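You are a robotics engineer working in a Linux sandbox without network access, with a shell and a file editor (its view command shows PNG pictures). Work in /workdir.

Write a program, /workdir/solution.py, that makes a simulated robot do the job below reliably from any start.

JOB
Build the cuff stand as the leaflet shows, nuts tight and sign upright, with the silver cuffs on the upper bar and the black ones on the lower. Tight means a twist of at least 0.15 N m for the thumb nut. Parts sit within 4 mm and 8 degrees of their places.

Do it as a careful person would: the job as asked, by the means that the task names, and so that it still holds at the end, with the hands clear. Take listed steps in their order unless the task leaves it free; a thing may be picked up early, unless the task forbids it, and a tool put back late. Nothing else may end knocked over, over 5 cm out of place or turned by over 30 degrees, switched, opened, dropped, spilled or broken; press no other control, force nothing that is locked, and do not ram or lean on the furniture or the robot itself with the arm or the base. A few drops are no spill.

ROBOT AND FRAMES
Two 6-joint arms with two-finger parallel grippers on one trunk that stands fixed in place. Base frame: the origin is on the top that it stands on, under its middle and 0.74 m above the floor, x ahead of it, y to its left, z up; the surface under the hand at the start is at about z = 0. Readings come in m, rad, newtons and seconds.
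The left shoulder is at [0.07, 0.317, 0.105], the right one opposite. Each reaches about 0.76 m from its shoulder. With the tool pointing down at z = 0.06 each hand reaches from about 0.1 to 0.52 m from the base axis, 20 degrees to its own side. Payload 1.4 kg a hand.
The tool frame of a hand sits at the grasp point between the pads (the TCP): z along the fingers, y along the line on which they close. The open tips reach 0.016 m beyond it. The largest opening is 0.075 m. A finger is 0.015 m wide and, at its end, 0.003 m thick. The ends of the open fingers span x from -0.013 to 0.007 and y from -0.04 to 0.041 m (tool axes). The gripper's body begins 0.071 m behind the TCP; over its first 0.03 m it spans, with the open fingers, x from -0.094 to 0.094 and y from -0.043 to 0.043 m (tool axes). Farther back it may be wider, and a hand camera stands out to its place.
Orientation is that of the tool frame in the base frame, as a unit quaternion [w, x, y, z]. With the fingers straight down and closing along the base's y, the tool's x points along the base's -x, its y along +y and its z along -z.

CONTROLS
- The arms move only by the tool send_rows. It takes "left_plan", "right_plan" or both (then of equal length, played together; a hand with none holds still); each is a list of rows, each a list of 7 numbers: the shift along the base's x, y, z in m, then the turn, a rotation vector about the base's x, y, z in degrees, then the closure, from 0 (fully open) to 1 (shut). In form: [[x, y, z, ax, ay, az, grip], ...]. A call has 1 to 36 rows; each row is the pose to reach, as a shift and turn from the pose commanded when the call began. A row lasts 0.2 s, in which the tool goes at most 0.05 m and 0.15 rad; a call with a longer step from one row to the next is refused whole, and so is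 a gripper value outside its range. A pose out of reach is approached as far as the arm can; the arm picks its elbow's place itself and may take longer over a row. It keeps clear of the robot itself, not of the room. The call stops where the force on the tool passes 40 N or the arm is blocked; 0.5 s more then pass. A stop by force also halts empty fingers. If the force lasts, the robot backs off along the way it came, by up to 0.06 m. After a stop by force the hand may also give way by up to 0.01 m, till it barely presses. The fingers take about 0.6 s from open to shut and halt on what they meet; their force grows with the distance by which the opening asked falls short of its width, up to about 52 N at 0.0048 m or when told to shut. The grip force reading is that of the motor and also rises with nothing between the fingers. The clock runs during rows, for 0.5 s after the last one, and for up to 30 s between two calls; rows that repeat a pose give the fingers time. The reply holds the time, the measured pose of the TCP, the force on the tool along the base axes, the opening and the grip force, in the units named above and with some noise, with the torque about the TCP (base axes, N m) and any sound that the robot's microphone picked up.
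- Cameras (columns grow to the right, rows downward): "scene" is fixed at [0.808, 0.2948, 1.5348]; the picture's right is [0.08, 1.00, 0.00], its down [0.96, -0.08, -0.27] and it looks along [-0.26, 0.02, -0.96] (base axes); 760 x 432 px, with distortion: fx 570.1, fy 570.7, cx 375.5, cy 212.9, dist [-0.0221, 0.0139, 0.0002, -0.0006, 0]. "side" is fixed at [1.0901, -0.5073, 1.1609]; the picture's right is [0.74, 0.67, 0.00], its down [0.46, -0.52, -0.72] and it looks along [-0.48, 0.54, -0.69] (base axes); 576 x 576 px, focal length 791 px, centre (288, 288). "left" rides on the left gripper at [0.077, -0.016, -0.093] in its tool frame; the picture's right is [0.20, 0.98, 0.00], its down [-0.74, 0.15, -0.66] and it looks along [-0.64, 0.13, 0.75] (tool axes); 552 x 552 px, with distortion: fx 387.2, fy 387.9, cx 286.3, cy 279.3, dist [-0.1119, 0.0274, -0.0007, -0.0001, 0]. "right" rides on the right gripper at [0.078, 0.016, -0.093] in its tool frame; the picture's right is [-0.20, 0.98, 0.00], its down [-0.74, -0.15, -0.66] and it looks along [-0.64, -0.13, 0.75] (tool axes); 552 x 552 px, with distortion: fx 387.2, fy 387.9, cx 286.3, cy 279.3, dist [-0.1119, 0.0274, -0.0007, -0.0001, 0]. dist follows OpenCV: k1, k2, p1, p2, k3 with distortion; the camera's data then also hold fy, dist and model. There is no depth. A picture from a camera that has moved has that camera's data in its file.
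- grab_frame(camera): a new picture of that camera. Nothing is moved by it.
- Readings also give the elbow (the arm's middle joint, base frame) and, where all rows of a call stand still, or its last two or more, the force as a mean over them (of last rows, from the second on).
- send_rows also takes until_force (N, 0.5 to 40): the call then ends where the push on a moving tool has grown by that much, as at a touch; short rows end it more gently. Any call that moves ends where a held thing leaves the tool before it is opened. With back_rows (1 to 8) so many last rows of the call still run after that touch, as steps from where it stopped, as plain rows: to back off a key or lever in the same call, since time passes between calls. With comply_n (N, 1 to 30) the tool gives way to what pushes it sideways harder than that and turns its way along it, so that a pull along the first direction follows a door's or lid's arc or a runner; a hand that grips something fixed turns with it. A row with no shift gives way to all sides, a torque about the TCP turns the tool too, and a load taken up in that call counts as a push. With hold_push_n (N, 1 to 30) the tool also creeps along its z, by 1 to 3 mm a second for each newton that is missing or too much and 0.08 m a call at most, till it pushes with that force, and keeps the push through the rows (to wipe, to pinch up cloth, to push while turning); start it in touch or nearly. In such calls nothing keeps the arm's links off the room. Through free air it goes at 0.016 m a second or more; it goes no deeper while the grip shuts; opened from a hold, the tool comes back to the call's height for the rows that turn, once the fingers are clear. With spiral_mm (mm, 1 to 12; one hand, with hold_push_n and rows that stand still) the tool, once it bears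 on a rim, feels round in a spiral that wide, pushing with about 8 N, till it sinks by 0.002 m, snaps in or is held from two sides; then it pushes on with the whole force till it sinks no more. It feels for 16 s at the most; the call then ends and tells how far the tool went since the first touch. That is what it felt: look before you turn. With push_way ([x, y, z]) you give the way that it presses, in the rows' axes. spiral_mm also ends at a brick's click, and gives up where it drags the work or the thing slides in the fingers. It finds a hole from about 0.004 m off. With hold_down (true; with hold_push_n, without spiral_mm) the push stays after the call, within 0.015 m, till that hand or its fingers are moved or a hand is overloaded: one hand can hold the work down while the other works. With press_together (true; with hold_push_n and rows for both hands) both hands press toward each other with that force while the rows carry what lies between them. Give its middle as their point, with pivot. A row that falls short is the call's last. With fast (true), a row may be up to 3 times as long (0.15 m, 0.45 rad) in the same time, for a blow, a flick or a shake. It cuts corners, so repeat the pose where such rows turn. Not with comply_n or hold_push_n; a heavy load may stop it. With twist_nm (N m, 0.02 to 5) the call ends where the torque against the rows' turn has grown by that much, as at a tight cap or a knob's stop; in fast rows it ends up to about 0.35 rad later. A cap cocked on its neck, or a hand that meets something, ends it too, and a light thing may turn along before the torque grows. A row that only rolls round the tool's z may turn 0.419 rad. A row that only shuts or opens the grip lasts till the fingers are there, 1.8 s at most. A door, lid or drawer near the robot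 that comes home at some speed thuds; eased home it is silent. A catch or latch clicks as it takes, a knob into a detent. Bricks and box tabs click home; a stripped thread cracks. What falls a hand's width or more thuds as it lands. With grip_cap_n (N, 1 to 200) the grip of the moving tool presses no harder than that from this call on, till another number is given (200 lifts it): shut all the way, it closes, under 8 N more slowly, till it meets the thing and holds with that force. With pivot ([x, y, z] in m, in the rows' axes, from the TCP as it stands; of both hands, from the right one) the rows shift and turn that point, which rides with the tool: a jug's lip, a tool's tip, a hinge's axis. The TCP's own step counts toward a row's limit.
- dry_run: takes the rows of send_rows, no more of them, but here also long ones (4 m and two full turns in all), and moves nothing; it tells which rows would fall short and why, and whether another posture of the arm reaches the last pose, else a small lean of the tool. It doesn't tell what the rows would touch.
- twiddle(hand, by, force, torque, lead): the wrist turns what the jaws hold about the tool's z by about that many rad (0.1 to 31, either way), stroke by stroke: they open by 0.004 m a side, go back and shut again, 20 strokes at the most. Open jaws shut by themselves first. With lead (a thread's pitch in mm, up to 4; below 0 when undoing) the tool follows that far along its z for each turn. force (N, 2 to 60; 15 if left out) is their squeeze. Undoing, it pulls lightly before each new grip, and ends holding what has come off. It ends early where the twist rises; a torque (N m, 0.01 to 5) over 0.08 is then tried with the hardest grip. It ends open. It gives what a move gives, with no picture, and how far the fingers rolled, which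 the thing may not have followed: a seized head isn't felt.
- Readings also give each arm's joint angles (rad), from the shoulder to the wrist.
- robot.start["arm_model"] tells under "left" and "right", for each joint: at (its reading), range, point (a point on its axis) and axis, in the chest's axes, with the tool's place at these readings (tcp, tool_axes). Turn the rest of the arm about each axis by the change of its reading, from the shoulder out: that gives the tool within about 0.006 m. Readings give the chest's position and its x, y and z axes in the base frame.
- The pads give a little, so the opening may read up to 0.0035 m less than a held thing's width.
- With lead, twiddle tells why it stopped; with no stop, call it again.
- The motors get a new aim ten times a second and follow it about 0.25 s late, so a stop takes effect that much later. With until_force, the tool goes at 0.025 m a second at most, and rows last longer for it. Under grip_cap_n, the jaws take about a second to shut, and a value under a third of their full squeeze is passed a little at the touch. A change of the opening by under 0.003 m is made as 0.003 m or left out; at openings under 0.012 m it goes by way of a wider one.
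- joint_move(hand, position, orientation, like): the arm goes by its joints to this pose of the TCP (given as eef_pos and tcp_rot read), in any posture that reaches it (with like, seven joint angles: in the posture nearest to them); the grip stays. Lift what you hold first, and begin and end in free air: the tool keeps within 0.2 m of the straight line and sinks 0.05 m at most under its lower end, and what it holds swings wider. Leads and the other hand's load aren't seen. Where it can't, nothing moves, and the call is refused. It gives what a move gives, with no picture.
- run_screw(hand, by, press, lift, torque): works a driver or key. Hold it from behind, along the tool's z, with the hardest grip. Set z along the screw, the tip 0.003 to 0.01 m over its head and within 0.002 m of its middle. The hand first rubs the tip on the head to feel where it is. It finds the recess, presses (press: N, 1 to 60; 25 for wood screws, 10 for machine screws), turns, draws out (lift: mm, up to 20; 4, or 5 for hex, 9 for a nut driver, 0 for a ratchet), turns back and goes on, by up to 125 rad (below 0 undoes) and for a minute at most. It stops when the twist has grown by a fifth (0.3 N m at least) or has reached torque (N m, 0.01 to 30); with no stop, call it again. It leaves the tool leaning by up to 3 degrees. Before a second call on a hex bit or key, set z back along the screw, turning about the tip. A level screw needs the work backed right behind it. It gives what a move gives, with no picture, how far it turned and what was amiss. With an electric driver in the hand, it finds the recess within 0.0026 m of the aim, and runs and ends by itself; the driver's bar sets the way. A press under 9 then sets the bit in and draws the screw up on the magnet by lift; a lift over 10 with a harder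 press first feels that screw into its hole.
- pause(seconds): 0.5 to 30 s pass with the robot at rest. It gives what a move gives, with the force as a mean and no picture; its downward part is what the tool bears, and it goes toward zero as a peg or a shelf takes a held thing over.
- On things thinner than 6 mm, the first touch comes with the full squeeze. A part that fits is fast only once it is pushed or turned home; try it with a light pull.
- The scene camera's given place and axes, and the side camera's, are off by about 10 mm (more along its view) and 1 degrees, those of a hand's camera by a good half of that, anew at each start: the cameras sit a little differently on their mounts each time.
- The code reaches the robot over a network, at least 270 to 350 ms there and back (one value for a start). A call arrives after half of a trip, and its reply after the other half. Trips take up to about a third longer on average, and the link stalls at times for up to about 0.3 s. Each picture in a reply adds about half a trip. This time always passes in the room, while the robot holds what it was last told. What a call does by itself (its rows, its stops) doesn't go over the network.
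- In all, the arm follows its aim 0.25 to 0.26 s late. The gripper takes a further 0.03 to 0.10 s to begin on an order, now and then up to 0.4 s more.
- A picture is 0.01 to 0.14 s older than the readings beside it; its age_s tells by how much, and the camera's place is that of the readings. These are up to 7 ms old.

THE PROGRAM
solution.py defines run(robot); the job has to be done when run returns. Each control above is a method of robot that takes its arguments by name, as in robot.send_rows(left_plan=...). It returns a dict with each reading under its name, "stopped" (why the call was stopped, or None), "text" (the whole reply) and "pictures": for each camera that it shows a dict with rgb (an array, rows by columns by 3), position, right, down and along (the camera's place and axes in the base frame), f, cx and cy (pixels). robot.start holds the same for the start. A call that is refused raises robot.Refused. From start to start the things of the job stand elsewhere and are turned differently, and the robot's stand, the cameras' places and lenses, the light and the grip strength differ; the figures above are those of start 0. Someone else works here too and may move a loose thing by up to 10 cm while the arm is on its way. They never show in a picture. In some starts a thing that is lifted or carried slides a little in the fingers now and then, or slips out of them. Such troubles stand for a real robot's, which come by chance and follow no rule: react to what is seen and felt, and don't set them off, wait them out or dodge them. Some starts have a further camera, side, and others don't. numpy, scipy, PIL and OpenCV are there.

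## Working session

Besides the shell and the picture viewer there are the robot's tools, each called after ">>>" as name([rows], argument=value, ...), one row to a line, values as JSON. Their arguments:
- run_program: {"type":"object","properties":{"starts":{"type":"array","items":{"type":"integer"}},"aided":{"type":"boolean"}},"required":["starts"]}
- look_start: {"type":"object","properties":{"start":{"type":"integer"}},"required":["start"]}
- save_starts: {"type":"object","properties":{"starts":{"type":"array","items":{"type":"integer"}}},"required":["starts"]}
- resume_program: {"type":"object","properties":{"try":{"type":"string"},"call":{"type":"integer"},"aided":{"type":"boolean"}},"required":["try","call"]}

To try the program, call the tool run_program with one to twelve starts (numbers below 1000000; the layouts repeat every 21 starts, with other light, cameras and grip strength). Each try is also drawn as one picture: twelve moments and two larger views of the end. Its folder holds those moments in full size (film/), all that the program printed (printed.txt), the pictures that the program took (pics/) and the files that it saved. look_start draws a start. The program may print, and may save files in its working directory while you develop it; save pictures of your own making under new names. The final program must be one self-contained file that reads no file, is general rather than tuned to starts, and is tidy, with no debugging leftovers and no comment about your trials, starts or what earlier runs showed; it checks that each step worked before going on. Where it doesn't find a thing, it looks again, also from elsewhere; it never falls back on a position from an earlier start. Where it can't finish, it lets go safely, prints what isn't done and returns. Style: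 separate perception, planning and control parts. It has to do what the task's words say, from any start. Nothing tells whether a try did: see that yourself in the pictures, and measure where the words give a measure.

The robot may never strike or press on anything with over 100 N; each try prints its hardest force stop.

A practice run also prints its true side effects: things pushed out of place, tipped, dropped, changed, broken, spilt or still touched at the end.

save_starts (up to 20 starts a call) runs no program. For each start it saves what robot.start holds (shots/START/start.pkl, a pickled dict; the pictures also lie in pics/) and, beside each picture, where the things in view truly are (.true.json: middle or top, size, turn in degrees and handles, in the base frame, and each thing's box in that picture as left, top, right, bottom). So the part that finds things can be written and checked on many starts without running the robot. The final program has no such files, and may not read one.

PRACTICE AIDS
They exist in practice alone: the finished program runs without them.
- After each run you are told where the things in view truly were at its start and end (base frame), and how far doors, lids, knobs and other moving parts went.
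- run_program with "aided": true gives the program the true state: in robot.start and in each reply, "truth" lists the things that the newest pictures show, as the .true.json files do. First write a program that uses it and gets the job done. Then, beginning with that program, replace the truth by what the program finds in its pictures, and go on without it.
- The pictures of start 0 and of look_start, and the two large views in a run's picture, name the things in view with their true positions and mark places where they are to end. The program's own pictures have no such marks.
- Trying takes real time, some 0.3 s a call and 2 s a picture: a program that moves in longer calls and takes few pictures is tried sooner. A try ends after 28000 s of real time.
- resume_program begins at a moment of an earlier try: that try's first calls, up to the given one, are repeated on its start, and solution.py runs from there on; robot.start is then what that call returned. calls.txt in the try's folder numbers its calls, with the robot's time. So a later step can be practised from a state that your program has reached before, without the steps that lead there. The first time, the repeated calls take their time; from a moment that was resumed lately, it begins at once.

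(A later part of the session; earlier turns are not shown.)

View /workdir/runs/037_start52/pics/000_scene.png

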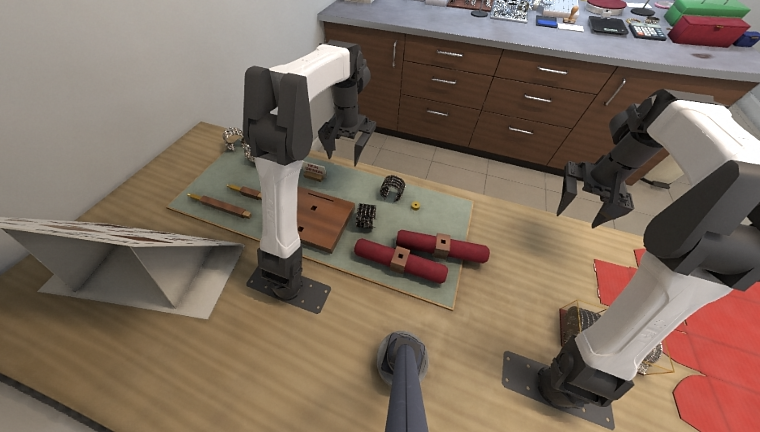

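```bash
cd /workdir; cat src/h_skills.py; cat src/g_control.py
```

```text
from g_control import *  # dev


# ----------------------------------------------------------------------------------------------
# Control: the skills, each of which looks before it acts and checks afterwards
# ----------------------------------------------------------------------------------------------

# Places (mm) to try around the aim: along the hand camera's view, where it is least sure, and across.
PROBES = np.array([(0, 0), (-2, 0), (2, 0), (0, 1.5), (0, -1.5), (-4, 0), (4, 0), (0, 0), (-2, 1.5), (2, -1.5), (2, 1.5),
                   (-2, -1.5)])
NUT_OPENING = 0.035
STIFF, TIGHT = 0.12, 0.3  # N m beyond the wrist's own friction


class Worker:
    def __init__(self, robot):
        arm = Arm(robot.start['arm_model']['left'], np.array(robot.start['chest position']))
        self.belief = Belief(arm, arm.backward(read_pose(robot.start)), read_pose(robot.start, 'right'))
        self.eyes, self.scout = Eyes(robot, self.belief), Scout(robot, self.belief)
        self.planner, self.hand = Planner(self.belief), Hand(robot, self.belief)
        self.held = self.grasp = None
        self.way_out, self.out_opening = [], None

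    # Getting about

    def held_balls(self):
        if self.held:
            return np.c_[carry(self.held.T, self.held.kind.balls[:, :3]), self.held.kind.balls[:, 3]]

    def tool_for(self, T, seat=None):
        """The tool's pose that puts the held part at T, in the world or on a seat."""
        return (T if seat is None else self.belief.where(seat) @ T) @ inverse(self.held.T)

    def travel(self, posture, opening=None):
        if np.isnan(posture).any():
            raise Trouble('a pose is out of reach')
        route = self.planner.route(self.hand.posture, posture, max(self.belief.opening, opening or 0), self.held_balls())
        self.way_out = []
        self.hand.trim *= 0
        self.hand.follow(route, opening=opening)

    def come_near(self, T, opening=None):
        """Travels to where work among the things begins, and makes sure that none has been moved to there."""
        self.travel(self.hand.posture_for(T), opening)
        self.scout.notice_moves()
        for body in self.belief.stock:
            if body.state == SIGHTED and apart(body.T, T)[0] < 0.2:
                raise Trouble(f'the {body.name} seems to have been moved')

    def back_out(self):
        """After trouble: forgets a part that has been lost, and goes back the way the hand came."""
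        hand, way = self.hand, self.way_out
        if self.held:
            hand.grip(0, hand.squeeze)
            if self.belief.opening < 0.3 * self.grasp.width:
                self.scout.give_up_on(self.held)
                self.held, self.belief.load = None, 0.0
        if way:
            nearest = np.argmin([np.dot(apart(hand.T, T), (1, 0.1)) for T in way])
            self.way_out = []
            hand.line(*way[nearest:], opening=None if self.held else self.out_opening)
        if self.held is self.belief.base:
            self.release_base(self.belief.where(self.held))

    # Looking

    def look(self, *bodies):
        """Takes a picture, learns the arm's errors from it, and tells for each body whether it shows."""
        belief, eyes = self.belief, self.eyes
        eyes.snap()
        if not self.held and belief.opening > 0.03:
            eyes.see_fingers()
        if belief.base.state == SURE and belief.base not in bodies and eyes.share_in_view(belief.base) > 0.15:
            eyes.see(belief.base)
        return [eyes.see(body) for body in bodies]

    def look_toward(self, point, distance, body=None):
        self.travel(self.planner.viewpoint(point, self.hand.posture, distance, body, self.held_balls()))
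        self.look()

    def look_at(self, body, distance=0.2):
        self.look_toward(carry(self.belief.where(body), body.kind.shape.corners.mean(0)), distance, body)

    def look_at_seat(self, seat, degrees):
        """Looks at a seat, or at its post and bar, which may have shifted in their play by about so much."""
        belief = self.belief
        post = seat.parent if seat.kind is BAR else seat
        parts = [post, *(body for body in belief.things() if body.kind is BAR and body.parent is post)]
        if isinstance(post.kind, Post):
            for body in parts:
                belief.loosen(body, spread(0.05, degrees if body is post else (0, 0, degrees)))
        return any(self.look(*parts[::-1]))

    def doubt(self, body):
        """A thing may not be as it was believed to be, so it has to be looked at anew."""
        self.belief.loosen(body, level_spread(self.belief.where(body), (12, 12, 0), (0, 0, 5)))
        body.state = SIGHTED

    def distrust(self, body, complaint):
        self.doubt(body)
        raise Trouble(complaint)

    # Taking and letting go

    def grab(self, body, grasp):
        """Closes the fingers on a part."""
        belief, hand = self.belief, self.hand
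        if self.held:
            raise Trouble(f'the {self.held.name} is still in the hand')
        self.come_near(belief.where(body) @ grasp.T @ shift(z=-BACK_OFF), grasp.opening)
        self.look()
        if not self.eyes.see_lying(body) and self.eyes.share_in_view(body) > 0.2:
            self.distrust(belief.holder if body.parent is belief.holder else body, f'the {body.name} is not where it was')
        if not self.planner.can_take(body, grasp):
            raise Trouble(f'the {body.name} lies otherwise than it seemed')
        self.way_out, self.out_opening = [hand.wanted], grasp.opening
        hand.settle(belief.where(body) @ grasp.T @ shift(z=-0.02), 1.5 * MM, 1)
        hand.line(belief.where(body) @ grasp.T)
        hand.grip(0, body.kind.squeeze)
        if not -0.005 < belief.opening - grasp.width < 0.002:
            self.distrust(body, f'the fingers did not close on the {body.name}')
        belief.attach(body, belief.hand)
        self.held, self.grasp, belief.load = body, grasp, body.kind.weight
        belief.loosen(body, self.in_fingers((0.5, 3, 0.5), (3, 0.5, 3)))
        self.square(1)

    def take(self, body, grasp):
        """Grips a part, lifts it a little, and sees how it sits in the fingers."""
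        self.grab(body, grasp)
        self.way_out = [shift(z=LIFT) @ self.hand.wanted]
        self.hand.line(*self.way_out)
        self.look()
        self.check_hold()

    def square(self, degrees):
        """Takes in that closing has brought the held part square between the pads, to within so much."""
        frame = self.belief.between(self.belief.hand, self.held) @ self.grasp.T
        self.belief.observe(frame, pose(), np.linalg.inv(spread((500, 0.4, 500), (degrees, 500, degrees))))

    def in_fingers(self, shifts_mm, turns_deg):
        """A spread of the held part that is given in the tool's axes."""
        A = adjoint(inverse(self.held.T))
        return A @ spread(shifts_mm, turns_deg) @ A.T

    def check_hold(self):
        """Finds in the last picture how the held part sits, allowing for a slide."""
        self.belief.loosen(self.held, self.in_fingers((0.15, 0.1, 0.15), (0.1, 0.2, 0.1)))
        if not any(self.eyes.see(self.held, self.in_fingers((4 * k, 0.3, 4 * k), (k, 6 * k, k))) for k in (1, 3)):
            raise Trouble(f'the {self.held.name} does not show in the fingers')
        if self.held.kind.flat:
            self.square(0.35)

    def let_go(self, T, covariance, seat=None):
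        """Opens the fingers a little, leaving the part at T, and backs them away."""
        belief, hand, body = self.belief, self.hand, self.held
        self.held, belief.load = None, 0.0
        belief.place(body, T, covariance, seat)
        self.way_out, self.out_opening = [hand.wanted @ shift(z=-0.035)], min(self.grasp.width + LET_GO, FULL_OPENING)
        hand.grip(self.out_opening)
        hand.line(*self.way_out)

    def set_down(self, way):
        hand, body = self.hand, self.held
        self.come_near(self.tool_for(way[0]))
        self.look()
        self.check_hold()
        self.way_out = [hand.wanted]
        hand.settle(self.tool_for(shift(z=0.005) @ way[-1]), 1.5 * MM, 1)
        hand.line(self.tool_for(shift(z=-0.001) @ way[-1]))
        self.let_go(way[-1], level_spread(way[-1], (2.5, 2.5, 0.3), (0.3, 0.3, 3)))
        self.look()
        if not self.eyes.see_lying(body):
            self.doubt(body)

    def put_back(self):
        """Frees the hand: the sign goes back into its holder, another part to a free place."""
        belief = self.belief
        if self.held is belief.sign:
            self.insert(belief.holder, self.way_on(belief.holder, INTO_HOLDER))
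            self.let_go(INTO_HOLDER[-1], SIGN.play, belief.holder)
        elif self.held:
            self.set_down(self.planner.lay_down(self.held, self.grasp))

    # Moving the base

    def dip_into_base(self, grasp, aside=0.0):
        """Lowers the fingertips into the base's holes, so far aside from the aim; tells how deep they are."""
        hand, base = self.hand, self.belief.base
        aim = grasp.T @ shift(x=aside)
        for height in (0.004, -0.008):
            if not self.look(base)[0]:
                self.distrust(base, 'the base is not where it was')
            self.way_out, self.out_opening = [shift(z=0.03) @ base.T @ aim], grasp.opening
            (hand.settle if height > 0 else hand.line)(shift(z=height) @ base.T @ aim)
        print('sunk', (base.T @ aim - hand.T)[2, 3])  # dev
        return (base.T @ aim - hand.T)[2, 3]

    def drag_base(self, plan):
        hand, base = self.hand, self.belief.base
        self.come_near(shift(z=0.03) @ base.T @ plan.grasp.T, 0.0)
        if self.dip_into_base(plan.grasp) < 0.003:
            raise Trouble('the fingertips did not get into the hole of the base')
        start, pull, moved = hand.T, (plan.way[-1] - plan.way[0])[:3, 3], 0
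        for lead in (0.02 * unit(pull) + 0.002 * Z, 0):
            hand.line(pose(pull - moved + lead) @ hand.wanted)
            moved = (hand.T - start)[:3, 3] * [1, 1, 0]
        print('dragged', moved, pull)  # dev
        hand.line(pose(moved) @ start)
        self.release_base(pose(moved) @ base.T)

    def carry_base(self, plan):
        belief, hand, base, grasp = self.belief, self.hand, self.belief.base, plan.grasp
        self.come_near(shift(z=0.03) @ base.T @ grasp.T, grasp.opening)
        for aside in (0, 0, 1.5 * MM, -1.5 * MM):
            self.dip_into_base(grasp, aside)
            hand.grip(0, BASE.squeeze)
            if abs(belief.opening - grasp.width) < 0.003:
                break
            hand.line(*self.way_out, opening=grasp.opening)
        else:
            raise Trouble('the fingertips did not get into the holes of the base')
        belief.attach(base, belief.hand)
        self.held, self.grasp, belief.load = base, grasp, BASE.weight
        tools = [self.tool_for(T) for T in plan.way]
        self.way_out = tools[-2::-1]
        hand.line(tools[1])
        hand.line(*tools[2:-1], pace=0.5)
        hand.line(shift(z=0.001) @ tools[-1])
        self.release_base(plan.way[-1])

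    def release_base(self, T):
        """Takes the fingertips out of the base, which stands at about T, and finds it anew."""
        belief, hand, base = self.belief, self.hand, self.belief.base
        if self.held:
            self.held, belief.load = None, 0.0
            hand.line(shift(z=-0.001) @ hand.wanted, opening=HOLE_OPENING)
        level = shift(*T[:2, 3], BOARD_TOP) @ turn(Z, heading(T[:3, 0])) @ BASE.rest
        belief.place(base, level, spread((4, 4, 0.3), (0.2, 0.2, 3)))
        self.way_out = []
        hand.line(shift(z=0.04) @ hand.wanted)
        if not self.look(base)[0]:
            self.distrust(base, 'the base is not where it was put')

    # Fitting parts; ways are in the seat's axes

    def way_on(self, seat, way):
        """That twin of a way which suits the held part as it sits in the fingers."""
        at = self.belief.where(seat)
        return inverse(at) @ self.planner.way_for(self.held, [at @ way @ twin for twin in self.held.kind.twins])

    def shortfall(self, seat, place):
        """How far the held part is from a place on the seat."""
        return (inverse(self.belief.where(seat)) @ self.belief.where(self.held) - place)[:3, 3]

    def sight_in(self, seat, degrees=0.2):
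        """Looks at the held part and its seat together."""
        seen = self.look_at_seat(seat, degrees)
        self.check_hold()
        return seen

    def approach(self, seat, way):
        """Brings the held part to the start of its way. A bar halts beside it first, as it hides its post from there."""
        belief, start = self.belief, self.tool_for(way[0], seat)
        self.come_near(self.planner.beside(start, self.held_balls()) if self.held.kind is BAR else start)
        if not self.sight_in(seat, 1) and (self.eyes.share_in_view(seat) > 0.15 or not self.eyes.see(belief.base)):
            self.distrust(seat if seat.parent is None else belief.base, f'the {seat.name} is not where it was')
        self.planner.way_for(self.held, [belief.where(seat) @ way])
        self.out_opening = None
        if self.held.kind is BAR:
            self.hand.line(self.tool_for(way[0], seat))

    def line_up(self, seat, place, within, tries=3):
        """Brings the held part to a place in free air; tells whether it is seen to be there."""
        for _ in range(tries):
            self.hand.settle(self.tool_for(place, seat), 0.6 * within, 2)
            self.sight_in(seat)
            print('off', self.shortfall(seat, place) * 1000, motion_between(self.belief.where(seat) @ place, self.belief.where(self.held))[3:] / DEG)  # dev
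            if np.linalg.norm(self.shortfall(seat, place)) < within:
                return True
        return False

    def insert(self, seat, way):
        """Lowers the held part into or over its seat, trying places around the aim till it enters."""
        hand, (above, near, _, home) = self.hand, way[:4]
        travel = near[2, 3] - home[2, 3] - 0.003
        probe = min(0.005, travel + 0.0005)
        self.approach(seat, way)
        across = unit((inverse(self.belief.where(seat)) @ hand.T)[:3, 1] * [1, 1, 0])
        for ahead, aside in 0.7 * PROBES[:, ::-1] if self.held.kind is SIGN else PROBES:
            off = pose((ahead * np.cross(Z, across) + aside * across) * MM)
            self.way_out = [self.tool_for(off @ above, seat)]
            self.line_up(seat, off @ near, 1.5 * MM)
            inside = shift(z=-0.003 - probe) @ off @ near
            hand.line(self.tool_for(inside, seat), pace=0.1)
            print('entered', ahead, aside, self.shortfall(seat, inside) * 1000)  # dev
            if self.shortfall(seat, inside)[2] < probe / 2 and self.push_home(seat, off @ home) < max(travel / 2, 0.002):
                return
            hand.line(self.tool_for(shift(z=0.002) @ off @ near, seat))
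        raise Trouble(f'the {self.held.name} does not go in')

    def push_home(self, seat, home):
        """Lowers a part that has entered by small steps, stopping where it sticks; tells how high it has stayed."""
        height = self.shortfall(seat, home)[2]
        for _ in range(2):
            for aim in np.linspace(height, -0.003, int(max(height, 0) / 0.009) + 2)[1:]:
                self.hand.line(self.tool_for(shift(z=aim) @ home, seat), pace=0.2)
                if self.shortfall(seat, home)[2] > aim + 0.004:
                    break
            self.sight_in(seat, 0.5)
            height = self.shortfall(seat, home)[2]
            print('home', self.shortfall(seat, home) * 1000)  # dev
            if height < 0.002:
                break
        self.hand.line(self.tool_for(shift(z=height - 0.001) @ home, seat))
        return height

    def slide_on(self, bar, way):
        """Slides the held cuff over the end of a bar to its place."""
        self.approach(bar, way)
        self.way_out = [self.tool_for(place, bar) for place in way[3::-1]]
        for place in way[1:3]:
            if not self.line_up(bar, place, 0.0025):
                raise Trouble(f'the {self.held.name} does not slide on')
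        self.hand.line(self.tool_for(way[-2], bar))
        self.hang(bar, way)

    def hang(self, bar, way):
        """Brings the cuff just over where it hangs, and well in the middle, as it would roll from anywhere else."""
        self.line_up(bar, shift(z=0.002) @ way[-1], 0.9 * MM, 5)

    def start_thread(self, post, way):
        self.hand.line(*(self.tool_for(place, post) for place in way[4:]), pace=0.6, push=2)

    def screw_down(self, nut, post):
        """Turns a nut down its stud, stroke by stroke, till it sits on the bar and bears the twist."""
        belief, hand = self.belief, self.hand
        (stroke, door), twists, stiff = self.planner.nut_stroke(nut), [], False
        descent = shift(z=-PITCH * MM * (len(stroke) - 1) * STROKE_STEP / (2 * np.pi))
        home = (post.kind.body + BAR_WIDTH + NUT_HEIGHT / 2) * MM

        def tools(first, last):
            return pose(belief.where(nut)[:3, 3]) @ stroke[np.linspace(first, last, abs(last - first) // 3 + 2, dtype=int)]

        def find_nut(degrees):
            belief.loosen(nut, spread((0.15, 0.15, 0.5), 0.1))
            self.look_at_seat(post, degrees)
            if not self.eyes.see(nut, spread((3, 3, 2), 2)):
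                raise Trouble(f'the {nut.name} does not show on its stud')

        self.travel(hand.posture_for(tools(door, door)[0] @ shift(z=-0.03)), NUT_OPENING)
        find_nut(1)
        self.way_out, self.out_opening = [*tools(0, door), hand.wanted], NUT_OPENING
        hand.line(tools(door, door)[0])
        hand.line(*tools(door, 0), pace=0.95)
        for count in range(round(1.5 * THREAD * MM / -descent[2, 3])):
            if stiff or count % 4 == 0:
                find_nut(1)
                print('STROKE', count, nut.T[:3, 3] * 1000, home, np.round(twists, 2))  # dev
                hand.line(tools(0, 0)[0])
            down = nut.T[2, 3] < home + 0.002
            if down and (stiff or not twists) and self.bears_twist(belief.where(nut)[:3, 3], twists):
                break
            hand.squeeze = NUT.squeeze
            hand.line(*tools(0, len(stroke) - 1), pace=0.95, opening=0, push=1)
            twists.append(hand.reply['left_torque'][2])
            stiff = twists[-1] > np.median(twists) + STIFF or nut.T[2, 3] < home - 0.001
            nut.T = nut.T if stiff else descent @ nut.T
            hand.line(*tools(len(stroke) - 1, 0), pace=0.95, opening=NUT_OPENING)
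        else:
            raise Trouble(f'the {nut.name} does not get tight')
        hand.line(*tools(0, door), pace=0.95, opening=NUT_OPENING)
        hand.line(hand.wanted @ shift(z=-0.03))

    def bears_twist(self, centre, free_twists):
        """With the hardest grip, twists the nut on by small steps; tells whether it has stood firm."""
        hand, friction = self.hand, np.median(free_twists) if len(free_twists) > 3 else 0.1
        hand.grip(0)
        for _ in range(12):
            hand.line(pose(centre) @ turn(Z, -2 * DEG) @ pose(-centre) @ hand.wanted)
            if hand.reply['left_torque'][2] > friction + TIGHT:
                return True
        hand.grip(NUT_OPENING)
        return False
from f_planning import *  # dev
VERBOSE = True  # dev


# ----------------------------------------------------------------------------------------------
# Control: rows for the left hand. Postures and poses are the true ones, as the belief has them
# ----------------------------------------------------------------------------------------------

def read_pose(reply, side='left'):
    return pose(reply[f'{side}_eef_pos'], Rotation.from_quat(np.roll(reply[f'{side}_tcp_rot'], -1)).as_matrix())


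class Hand:
    ROW_SHIFT, ROW_TURN, MOST_ROWS = 0.045, 0.14, 36
    SOFTNESS = 1 / np.array([300, 300, 300, 13, 13, 13])

    def __init__(self, robot, belief):
        self.robot, self.belief, self.arm = robot, belief, belief.arm
        self._read(robot.start)
        self._take_measured_pose()
        self.asked_opening, self.squeeze = belief.opening, 200

    def _read(self, reply):
        self.reply = reply
        self.belief.arrive(self.arm.backward(read_pose(reply)))
        self.belief.opening = reply['left_width']

    def _take_measured_pose(self):
        self.aim, self.target, self.trim = read_pose(self.reply), self.belief.posture, np.zeros(6)

    @property
    def T(self):
        return self.belief.where(self.belief.hand)

    @property
    def wanted(self):
        """The pose that the tool was last sent to."""
        return self.belief.stand @ self.arm.forward(self.belief.true_postures(self.target))

    @property
    def posture(self):
        return self.belief.true_postures(self.belief.posture)

    def posture_for(self, T):
        return self.arm.backward(inverse(self.belief.stand) @ T)

    def play(self, readings, opening=None, push=0.0, midway=False):
        """One row for each posture, given as the joints are to read it. The fingers move first, or midway."""
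        openings = np.full(len(readings), self.asked_opening)
        if opening not in (None, self.asked_opening):
            if not midway:
                readings, openings = [self.target, *readings], np.r_[opening, openings]
            openings[max(len(readings) // 2 - 1, 0) * midway:] = self.asked_opening = opening
        readings, closures = np.array(readings), np.clip(1 - openings / FULL_OPENING, 0, 1)
        load = self.belief.load - push / 9.81
        sag = self.SOFTNESS * (self.arm.weight_torques(readings, load) - self.arm.weight_torques(readings, 0))
        aims = self.arm.forward(readings + self.trim - sag)
        for first in range(0, len(aims), self.MOST_ROWS):
            part = slice(first, first + self.MOST_ROWS)
            rows = [[*(T[:3, 3] - self.aim[:3, 3]), *rotation_vector(T[:3, :3] @ self.aim[:3, :3].T) / DEG, closure]
                    for T, closure in zip(aims[part], closures[part])]
            try:
                reply = self.robot.send_rows(left_plan=np.array(rows).tolist(), grip_cap_n=self.squeeze)
            except self.robot.Refused as refusal:
                raise Trouble(f'a move was refused ({refusal})') from None
            self._read(reply)
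            if VERBOSE: print('     >', len(rows), 'rows t', reply['time'], 'trail', np.round(motion_between(self.arm.forward(readings[part][-1]), read_pose(reply))[:3] @ read_pose(reply)[:3, :3].T * 1000, 1), np.round((self.belief.posture - readings[part][-1]) / DEG, 1), 'F', reply['left_contact_force'], 'T', reply['left_torque'], 'w', reply['left_width'], reply['left_grip_force'], *[l for l in reply['text'].split('\n') if not l.startswith(('left_', 'right_', 'chest', 'time', 'left joints allow'))])  # dev
            self.aim, self.target = aims[part][-1], readings[part][-1]
            if reply['stopped'] or 'as far as the arm can' in reply['text']:
                self._take_measured_pose()
                raise Trouble(f"the arm was stopped ({reply['stopped'] or 'out of reach'})")

    def paced(self, corners, pace):
        """Rows that lead through these postures, starting and ending gently."""
        fine = np.vstack([corners[0], *(np.linspace(a, b, int(np.abs(b - a).max() / 0.01) + 2)[1:]
                                        for a, b in zip(corners, corners[1:]))])
        tools = self.arm.forward(fine)
        moved = np.linalg.norm(np.diff(tools[:, :3, 3], axis=0), axis=1)
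        turned = np.linalg.norm(np.diff(tools[:, :3, :3], axis=0), axis=(1, 2)) / np.sqrt(2)
        way = np.r_[0, np.cumsum(np.maximum(moved / self.ROW_SHIFT, turned / self.ROW_TURN) / pace + 1e-9)]
        count = int(way[-1] + 2.7)
        speeds = np.minimum(np.minimum(np.arange(count), np.arange(count)[::-1]) * 0.4 + 0.4, 1)
        marks = np.cumsum(speeds) / speeds.sum() * way[-1]
        return np.stack([np.interp(marks, way, joint) for joint in fine.T], axis=1)

    def follow(self, postures, pace=0.95, opening=None):
        """Moves straight in the joints' space from posture to posture, slowing down at each."""
        corners = [self.target, *self.belief.readings_for(np.array(postures))]
        self.play(np.vstack([self.paced(pair, pace) for pair in zip(corners, corners[1:])]), opening, midway=True)

    def line(self, *poses, pace=0.3, opening=None, push=0.0):
        """Moves the tool along straight lines through the poses."""
        steps = [blend(A, B, share) for A, B in zip((self.wanted, *poses), poses) for share in np.linspace(0, 1, 7)[1:]]
        postures = self.posture_for(np.array(steps))
        if np.isnan(postures).any():
            raise Trouble('a pose is out of reach')
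        self.play(self.paced([self.target, *self.belief.readings_for(postures)], pace), opening, push)

    def learn_trim(self, share=0.6):
        """In free air: from now on, lead the soft joints by a share of what they trail."""
        self.trim = np.clip(self.trim + share * (self.target - self.belief.posture), -0.05, 0.05)

    def settle(self, T, within=0.9 * MM, tries=3):
        """Brings the tool to the pose in free air."""
        self.line(T)
        for _ in range(tries):
            distance, angle = apart(self.T, T)
            if distance < within and angle < within / 0.08:
                break
            self.learn_trim(0.7)
            self.line(T)

    def grip(self, opening, squeeze=200):
        self.squeeze = squeeze
        self.play([self.target], opening)
```

```bash
cd /workdir; cat src/d_parts.py; cat src/e_belief.py
```

```text
from b_arm import *  # dev


# ----------------------------------------------------------------------------------------------
# The parts: their shapes (mm), how they may be held, and where the leaflet puts them
# ----------------------------------------------------------------------------------------------

BOARD_TOP = 0.009
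BASE_HEIGHT = 0.026
SLOT_Y, SLOT_DEPTH, SHORT_Y, TALL_Y, HOLE = -63.2, 10, -22.2, 51.95, 14.95
SHORT_BODY, TALL_BODY, TENON, SPIGOT, STUD = 60, 145, 19, 46, 10
BAR_LENGTH, BAR_WIDTH, NUT_HEIGHT, THREAD, PITCH = 228, 46, 12.2, 6.5, 1
CUFF_LENGTH, CUFF_WIDTH, CUFF_BORE, CUFF_GAP, CUFF_PLACE = 45, 65, 59, 24 * DEG, 56


def turns(axes, angles):
    """A stack of poses, turned about the axes by the angles."""
    T = np.tile(np.eye(4), (len(angles), 1, 1))
    T[:, :3, :3] = Rotation.from_rotvec(np.asarray(axes) * np.asarray(angles)[:, None]).as_matrix()
    return T


def shifts(x=0.0, y=0.0, z=0.0):
    """A stack of poses, shifted by so many mm."""
    offsets = np.stack(np.broadcast_arrays(x, y, z), axis=-1) * MM
    T = np.tile(np.eye(4), offsets.shape[:-1] + (1, 1))
    T[..., :3, 3] = offsets
    return T


def pinch(random, count, tilt, depths):
    """Tool poses that pinch the origin along y from above, tilted about y by up to so many degrees."""
    depth = random.uniform(*depths, count)
    return (turns(Z, np.pi * random.integers(2, size=count)) @ turns(Y, random.uniform(-tilt, tilt, count) * DEG)
            @ turn(Y, np.pi) @ shifts(x=4.5 - 0.42 * depth, z=-depth))


def dip(tilt, offset):
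    """The tool's pose, tilted by so many degrees, with the fingertips' corners offset mm from the origin."""
    return shift(x=-offset * MM) @ turn(Y, (180 - tilt) * DEG) @ shift(x=-0.007, z=-0.0155)


class Kind:
    """A sort of part. Its z is up once it is fitted."""
    weight = 0.0
    squeeze = 30
    flat = False                # whether the pads hold it by flat faces
    blur = spread(0.15, 0.1)    # the least error of its pose in one picture
    least_share = 0.55          # of its edges that have to be found for it to count as seen
    play = spread(0.5, 2)       # how loosely it sits at its place
    twins = [pose()]            # the turns that leave it the same
    rest = None                 # its pose when it lies on a level top at the origin
    stances = [pose()]          # from there, the poses that look alike from afar
    askew = []                  # from there, the poses in which it may be let go if the hand cannot lay it level

    def grasps(self, random, count, rough):
        """Tool poses in the part's axes, the width held, and how much each is to be avoided.

        Rough grasps are good enough for shifting the part, though not for fitting it."""
        raise NotImplementedError


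class Board(Kind):
    shape = Shape([box(840, 340, (-9, 0))], spacing=8)


class Holder(Kind):
    shape = Shape([box(60, 40, (0, 14))])
    rest = pose()


class Base(Kind):
    shape = Shape([box(200, 156, (-26, 0))], rectangle(0, SHORT_Y, HOLE, HOLE, 0) + rectangle(0, TALL_Y, HOLE, HOLE, 0)
                  + rectangle(0, SLOT_Y, 82, 4.2, 0), 3)
    balls = np.array([(x, y, -24, 2) for x in np.linspace(-98, 98, 13) for y in np.linspace(-76, 76, 10)]) * MM
    weight, squeeze = 0.75, 200
    blur = spread(0.1, 0.03)
    rest = shift(z=BASE_HEIGHT)
    stances = [pose(), turn(Z, np.pi)]
    hole_grasps = [(shift(y=(SHORT_Y + TALL_Y) / 2 * MM) @ turn(Z, side) @ dip(tilt, offset), cost)
                   for tilt, offset, cost in ((38, 1, 0), (28, 3, 1), (18, 4.5, 2.5)) for side in (0, np.pi)]
    hooks = [shift(y=SHORT_Y * MM) @ turn(Z, k * np.pi / 2) @ dip(38, 1) for k in range(4)]


class Sign(Kind):
    shape = Shape([box(80, 3, 45.3, 0.9)])
    balls = np.array([(x, 0, z, 2) for x in np.linspace(-38, 38, 9) for z in (-20.5, -10, 0, 10, 20.5)]) * MM
    twins = [pose(), turn(Z, np.pi)]
    weight, flat = 0.015, True
    play = spread((0.7, 1, 0.3), (3, 0.3, 0.6))

    def grasps(self, random, count, rough):
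        x, z = random.uniform(-25, 25, count), random.uniform(3, 14, count)
        G = shifts(x=x, z=z) @ pinch(random, count, 60, (4, 9))
        return G, np.full(count, 3 * MM), (x / 25) ** 2 + 1 + G[:, 2, 2]


class Post(Kind):
    twins = [turn(Z, k * np.pi / 2) for k in range(4)]
    squeeze, flat = 200, True
    play = spread(0.3, 2)

    def __init__(self, body):
        self.body, top = body, body + SPIGOT
        self.shape = Shape([prism(4, [(-TENON, 11.5), (2.85 - TENON, 14.1), (0, 14.1)]), box(20, 20, (0, body), 1.05),
                            prism(4, [(body, 10.05), (top - 5, 10.05), (top, 5.5)]),
                            prism(16, [(top, 5.4), (top + STUD - 0.8, 5.4), (top + STUD, 4)])], spacing=1.2)
        self.balls = np.array([(0, 0, z, 10 if 10 <= z <= body - 10 else 7)
                               for z in range(7 - TENON, top + STUD, 8)]) * MM
        self.weight = 0.03 + 0.0003 * body
        self.rest = shift(z=0.01) @ turn(Y, np.pi / 2) @ shift(z=-body / 2 * MM)

    def grasps(self, random, count, rough):
        z = random.uniform(12, self.body - 7, count)
        G = (shifts(z=z) @ turns(Z, np.pi / 2 * random.integers(4, size=count)) @ turn(Y, np.pi / 2)
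             @ pinch(random, count, 50, (6, 11)))
        return G, np.full(count, 20 * MM), ((z - 45) / 30) ** 2


class Bar(Kind):
    shape = Shape([box(34, BAR_WIDTH, BAR_WIDTH, 1.3), prism(48, [(-114, 33), (-106.2, 45), (106.2, 45), (114, 33)], 0)],
                  2 * (rectangle(0, 0, 11.3, 11.3, 23) + rectangle(0, 0, 11.3, 11.3, -23, -1)))
    balls = np.array([(x, 0, 0, 23) for x in np.linspace(-95, 95, 15)]) * MM
    twins = [pose(), turn(Z, np.pi), turn(X, np.pi), turn(Y, np.pi)]
    weight, squeeze = 0.15, 50
    play = spread(0.5, (1, 1, 4))
    rest = shift(z=0.023)
    stances = list(turns(X, np.array([0, -14, 14, -30, 30, 90]) * DEG))

    def grasps(self, random, count, rough):
        on_block = random.random(count) < (0.1 if rough else 0.4)
        x = random.choice([-1, 1], count) * random.uniform(29, 85 if rough else 40, count)
        x = np.where(on_block, random.uniform(-5, 5, count), x)
        roll = np.where(on_block, np.pi / 2 * random.integers(4, size=count), random.uniform(-np.pi, np.pi, count))
        G = (shifts(x=x) @ turns(X, roll) @ shifts(z=on_block * random.uniform(0, 12, count))
             @ pinch(random, count, 42, (2, 10)))
        return G, np.full(count, BAR_WIDTH * MM), (x / 30) ** 2


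class Nut(Kind):
    shape = Shape([prism(24, [(-6.1, 23.7), (6.1, 23.7)])], circle(6.55, 6.1) + circle(6.55, -6.1, -1), 1.5)
    balls = np.array([(6 * np.cos(a), 6 * np.sin(a), 0, 6) for a in np.arange(6) * np.pi / 3]) * MM
    twins = [turn(Z, k * np.pi / 12) @ flip for flip in (pose(), turn(X, np.pi)) for k in range(24)]
    weight = 0.04
    play = spread((0.4, 0.4, 0.8), (1, 1, 0.1))
    rest = shift(z=0.006)
    askew = list(turns(X, np.array([12, 24]) * DEG))

    def grasps(self, random, count, rough):
        G = (turns(X, np.pi * random.integers(2, size=count)) @ turns(Z, random.uniform(0, np.pi, count))
             @ shifts(z=random.uniform(1, 3, count)) @ pinch(random, count, 75 if rough else 42, (8, 12)))
        return G, np.full(count, 24 * MM), 0 * G[:, 0, 0]


class Cuff(Kind):
    twins = [pose(), turn(Z, np.pi)]
    weight, squeeze = 0.06, 25
    blur, least_share = spread(0.8, 1), 0.42
    play = spread((2, 1.5, 0.7), (4, 2, 2))
    rest = shift(z=CUFF_WIDTH / 2 * np.cos(CUFF_GAP) * MM)
    stances = list(turns(Z, np.array([0, -30, 30, -60, 60, 90]) * DEG))
    askew = [*turns(Y, np.array([-10, 10]) * DEG), *turns(X, np.array([-15, 15, -70, 70]) * DEG)]

    def __init__(self):
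        self.shape = Ring(CUFF_LENGTH - 1, CUFF_WIDTH, CUFF_BORE, CUFF_GAP)
        self.balls = np.array([(*(x * X + (CUFF_WIDTH + CUFF_BORE) / 4 * way), 1.5)
                               for x in (-21, 0, 21) for way in self.shape.ways]) * MM

    def grasps(self, random, count, rough):
        by_rims = rough & (random.random(count) < 0.3)
        x = random.uniform(-8, 8, count)
        roll = random.uniform(-50, 50, count) + 180 * rough * random.integers(2, size=count)
        across = shifts(x=x) @ turns(X, roll * DEG) @ pinch(random, count, 80, (3, 9))
        rims = (turns(X, random.uniform(-130, 130, count) * DEG) @ shifts(z=(CUFF_WIDTH + CUFF_BORE) / 4)
                @ turn(Z, np.pi / 2) @ pinch(random, count, 30, (-6, 1)))
        return (np.where(by_rims[:, None, None], rims, across), np.where(by_rims, CUFF_LENGTH, CUFF_WIDTH) * MM,
                np.where(by_rims, 2.0, (x / 12) ** 2 + (np.sin(roll * DEG) / 0.5) ** 2 * (not rough)))


BOARD, HOLDER, BASE, SIGN, BAR, NUT = Board(), Holder(), Base(), Sign(), Bar(), Nut()
SHORT_POST, TALL_POST, SILVER_CUFF, BLACK_CUFF = Post(SHORT_BODY), Post(TALL_BODY), Cuff(), Cuff()

STOCK = [('base', BASE), ('bar', BAR), ('bar', BAR), ('tall post', TALL_POST), ('short post', SHORT_POST),
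         ('black cuff', BLACK_CUFF), ('black cuff', BLACK_CUFF), ('silver cuff', SILVER_CUFF),
         ('silver cuff', SILVER_CUFF), ("sign's holder", HOLDER), ('nut', NUT), ('nut', NUT)]

Step = namedtuple('Step', 'name kind seat way')


def from_above(travel, y=0.0, z=0.0):
    """A way down onto a place: well over it, just before the parts meet, half on, home."""
    return shifts(y=y, z=z + np.array([travel + 14, travel + 3, travel / 2, 0]))


def onto_stud(body):
    """A nut's way down to the start of the thread, and a first turn on it."""
    way = from_above(STUD - THREAD, z=body + BAR_WIDTH + THREAD + NUT_HEIGHT / 2)
    return np.concatenate([way, way[-1] @ turns(Z, np.array([-20, -40, -60]) * DEG)])


def from_end(side):
    """A cuff's way along a bar: off its end, just before it, half on, at its place, hanging."""
    clear = (BAR_LENGTH + CUFF_LENGTH) / 2
    return shifts(x=side * np.array([clear + 20, clear + 6, clear - 40, CUFF_PLACE, CUFF_PLACE]),
                  z=np.array([0, 0, 0, 0, (BAR_WIDTH - CUFF_BORE) / 2]))


INTO_HOLDER = from_above(9, z=27.5)
LEAFLET = [
    Step('sign', SIGN, 'base', from_above(SLOT_DEPTH, SLOT_Y, 22.5 - SLOT_DEPTH)),
    Step('short post', SHORT_POST, 'base', from_above(TENON, SHORT_Y)),
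    Step('tall post', TALL_POST, 'base', from_above(TENON, TALL_Y)),
    Step('lower bar', BAR, 'short post', from_above(SPIGOT + STUD, z=SHORT_BODY + BAR_WIDTH / 2)),
    Step('upper bar', BAR, 'tall post', from_above(SPIGOT + STUD, z=TALL_BODY + BAR_WIDTH / 2)),
    Step('lower nut', NUT, 'short post', onto_stud(SHORT_BODY)),
    Step('upper nut', NUT, 'tall post', onto_stud(TALL_BODY)),
    Step('first silver cuff', SILVER_CUFF, 'upper bar', from_end(1)),
    Step('second silver cuff', SILVER_CUFF, 'upper bar', from_end(-1)),
    Step('first black cuff', BLACK_CUFF, 'lower bar', from_end(1)),
    Step('second black cuff', BLACK_CUFF, 'lower bar', from_end(-1)),
]
from c_vision import *  # dev


# ----------------------------------------------------------------------------------------------
# Perception: one Kalman filter over the arm's errors, the cameras' places and the things' poses
# ----------------------------------------------------------------------------------------------

def adjoint(T):
    """Carries a small motion from a pose's own axes to those that the pose is given in."""
    A = np.kron(np.eye(2), T[:3, :3])
    A[:3, 3:] = np.cross(T[:3, 3], T[:3, :3].T).T
    return A


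def level_spread(T, shifts_mm, turns_deg):
    """Like spread, but given along the world's axes for a thing at T."""
    A = np.kron(np.eye(2), T[:3, :3].T)
    return A @ spread(shifts_mm, turns_deg) @ A.T


class Frame:
    """A pose, with its small motion for a change in each of the filter's unknowns."""

    def __init__(self, T, gain):
        self.T, self.gain = T, gain

    def __matmul__(self, other):
        T, gain = (other.T, other.gain) if isinstance(other, Frame) else (other, 0)
        return Frame(self.T @ T, adjoint(inverse(T)) @ self.gain + gain)

    def inverse(self):
        return Frame(inverse(self.T), -adjoint(self.T) @ self.gain)


MISSING, SIGHTED, SURE = range(3)

LEAFLET_CORNER = Shape([box((-200, 0), 600, (0, 300))], spacing=500)
TRUNK = Shape([prism(12, [(0, 100), (90, 100)]), prism(12, [(0, 50), (900, 50)])], spacing=500)
FOOT_PLATE = Shape([box((-40, 45), 204, (0, 8)), prism(12, [(0, 100), (60, 100)])], spacing=500)
OTHER_ARM = Shape([box((-110, 400), 150, (-300, 130))], spacing=500)


class Body:
    """Something with a pose of its own, which is given in its parent's axes or the world's."""

    def __init__(self, name, kind, slot):
        self.name, self.kind, self.slot = name, kind, slot
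        self.T = self.parent = self.sighting = None
        self.state = MISSING

    @property
    def placed(self):
        return self.T is not None and (self.parent is None or self.parent.slot is None or self.parent.placed)


class Belief:
    OFFSET_DOUBT = np.array([1.5, 1.5, 1.5, 2.5, 2.5, 2.5]) * DEG
    FLEX = np.array([0, 0.05, 0.05, 0.4, 0.4, 0.4]) * DEG
    PLAY = np.array([0, 0, 0, 0.1, 0.1, 0.1]) * DEG
    WOBBLE = np.array([0.08, 0.05, 0.06, 0.12, 0.12, 0.12]) * DEG

    def __init__(self, arm, posture, other_hand):
        self.arm, self.posture, self.opening, self.load = arm, posture, FULL_OPENING, 0.0
        self.other_hand = other_hand
        self.errors = np.array([np.zeros(6), self.FLEX, self.PLAY, np.zeros(6)])
        self.P = np.diag(np.r_[self.OFFSET_DOUBT, 0.7 * self.FLEX, 0.8 * self.PLAY, self.WOBBLE] ** 2)
        self.bodies = []
        self.hand = Body('hand', None, None)
        self.foot, self.camera, self.scene = self.add('foot'), self.add('hand camera'), self.add('scene camera')
        self.board, self.sign = self.add('board', BOARD), self.add('sign', SIGN)
        self.stock = [self.add(name, kind) for name, kind in STOCK]
        self.base, self.holder = (next(body for body in self.stock if body.kind is kind) for kind in (BASE, HOLDER))
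        self.place(self.foot, pose(arm.foot), spread((8, 5, 3), (0.5, 0.8, 0.3)))
        self.place(self.camera, CAMERA_MOUNT, spread((3, 4, 5.5), 0.4), self.hand)
        self.place(self.sign, INTO_HOLDER[-1], spread((2, 0.7, 0.4), (2, 0.3, 0.5)), self.holder)

    def add(self, name, kind=None):
        body = Body(name, kind, slice(len(self.P), len(self.P) + 6))
        self.P = np.pad(self.P, (0, 6))
        self.bodies.append(body)
        return body

    def things(self):
        return [body for body in self.bodies if body.kind and body.placed]

    def fixtures(self):
        """Shapes and poses of what is to be kept clear of besides: the leaflet behind the board, and the robot."""
        placed = [(TRUNK, pose()), (FOOT_PLATE, pose(self.arm.foot)), (OTHER_ARM, self.other_hand)]
        if self.board.T is not None:
            corners = carry(self.board.T, BOARD.shape.corners)
            rear, edge = corners[:, 0].min(), max(corners[:, 1].mean() + 0.03, self.arm.foot[1] + 0.1)
            placed.append((LEAFLET_CORNER, shift(rear - 0.01, edge + 0.3) @ turn(Y, -27 * DEG)))
        return placed

    def place(self, body, T, covariance, parent=None, state=SURE):
        """Forgets all about the body and starts from this pose."""
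        body.T, body.parent, body.state, body.sighting = T, parent, state, None
        self.P[body.slot], self.P[:, body.slot] = 0, 0
        self.loosen(body, covariance)

    def loosen(self, body, covariance):
        self.P[body.slot, body.slot] += covariance

    def attach(self, body, parent, stance=pose()):
        """From now on the body moves with that parent, or with nothing; it may be given another stance."""
        frame = (self.frame(body) if parent is None else self.between(parent, body)) @ stance
        change = np.eye(len(self.P))
        change[body.slot] = frame.gain
        self.P = change @ self.P @ change.T
        body.T, body.parent = frame.T, parent

    def arrive(self, posture):
        """A new reading of the joints; the more a joint has turned, the less its wobble is known."""
        turned = np.abs(posture - self.posture)
        kept = np.r_[np.ones(18), np.exp(-turned / 0.05 - turned.max() / 0.3), np.ones(len(self.P) - 24)]
        self.P *= np.outer(kept, kept)
        self.P[18:24, 18:24] += np.diag(self.WOBBLE ** 2 * (1 - kept[18:24] ** 2))
        self.errors[3] *= kept[18:24]
        self.posture = posture

    def _error_terms(self, postures):
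        torques = self.arm.weight_torques(postures, self.load)
        return np.stack([np.ones_like(torques), torques, np.tanh(torques / 0.05), np.ones_like(torques)], axis=-2)

    def true_postures(self, readings):
        return readings + (self._error_terms(readings) * self.errors).sum(-2)

    def readings_for(self, postures):
        guess = 2 * postures - self.true_postures(postures)
        return guess + postures - self.true_postures(guess)

    @property
    def stand(self):
        """Carries the arm's own axes to the world's."""
        return self.foot.T @ pose(-self.arm.foot)

    def frame(self, body):
        gain = np.zeros((6, len(self.P)))
        if body is self.hand:
            tools = self.arm.forward(self.true_postures(self.posture) + 1e-5 * np.eye(7, 6, -1))
            joints = np.array([motion_between(tools[0], T) / 1e-5 for T in tools[1:]]).T
            gain[:, :24] = np.hstack([joints * terms for terms in self._error_terms(self.posture)])
            return self.frame(self.foot) @ pose(-self.arm.foot) @ Frame(tools[0], gain)
        gain[:, body.slot] = np.eye(6)
        own = Frame(body.T, gain)
        return own if body.parent is None else self.frame(body.parent) @ own

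    def between(self, origin, body):
        return self.frame(origin).inverse() @ self.frame(body)

    def where(self, body):
        if body is self.hand:
            return self.stand @ self.arm.forward(self.true_postures(self.posture))
        return body.T if body.parent is None else self.where(body.parent) @ body.T

    def doubt(self, frame):
        return frame.gain @ self.P @ frame.gain.T

    def spot_doubt(self, body, origin=None):
        """How far the body's origin may be off, in the world or from another body."""
        frame = self.frame(body) if origin is None else self.between(origin, body)
        return np.sqrt(np.trace(self.doubt(frame)[:3, :3]))

    def observe(self, frame, T, information):
        """Takes in that the frame is at T, as surely as the information matrix says."""
        weight = information @ np.linalg.inv(np.eye(6) + self.doubt(frame) @ information)
        blend_in = self.P @ frame.gain.T @ weight
        change = blend_in @ motion_between(frame.T, T)
        self.P = self.P - blend_in @ frame.gain @ self.P
        self.P = (self.P + self.P.T) / 2
        self.errors += change[:24].reshape(4, 6)
        for body in self.bodies:
            if body.T is not None:
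                body.T = nudged(body.T, change[body.slot])
```

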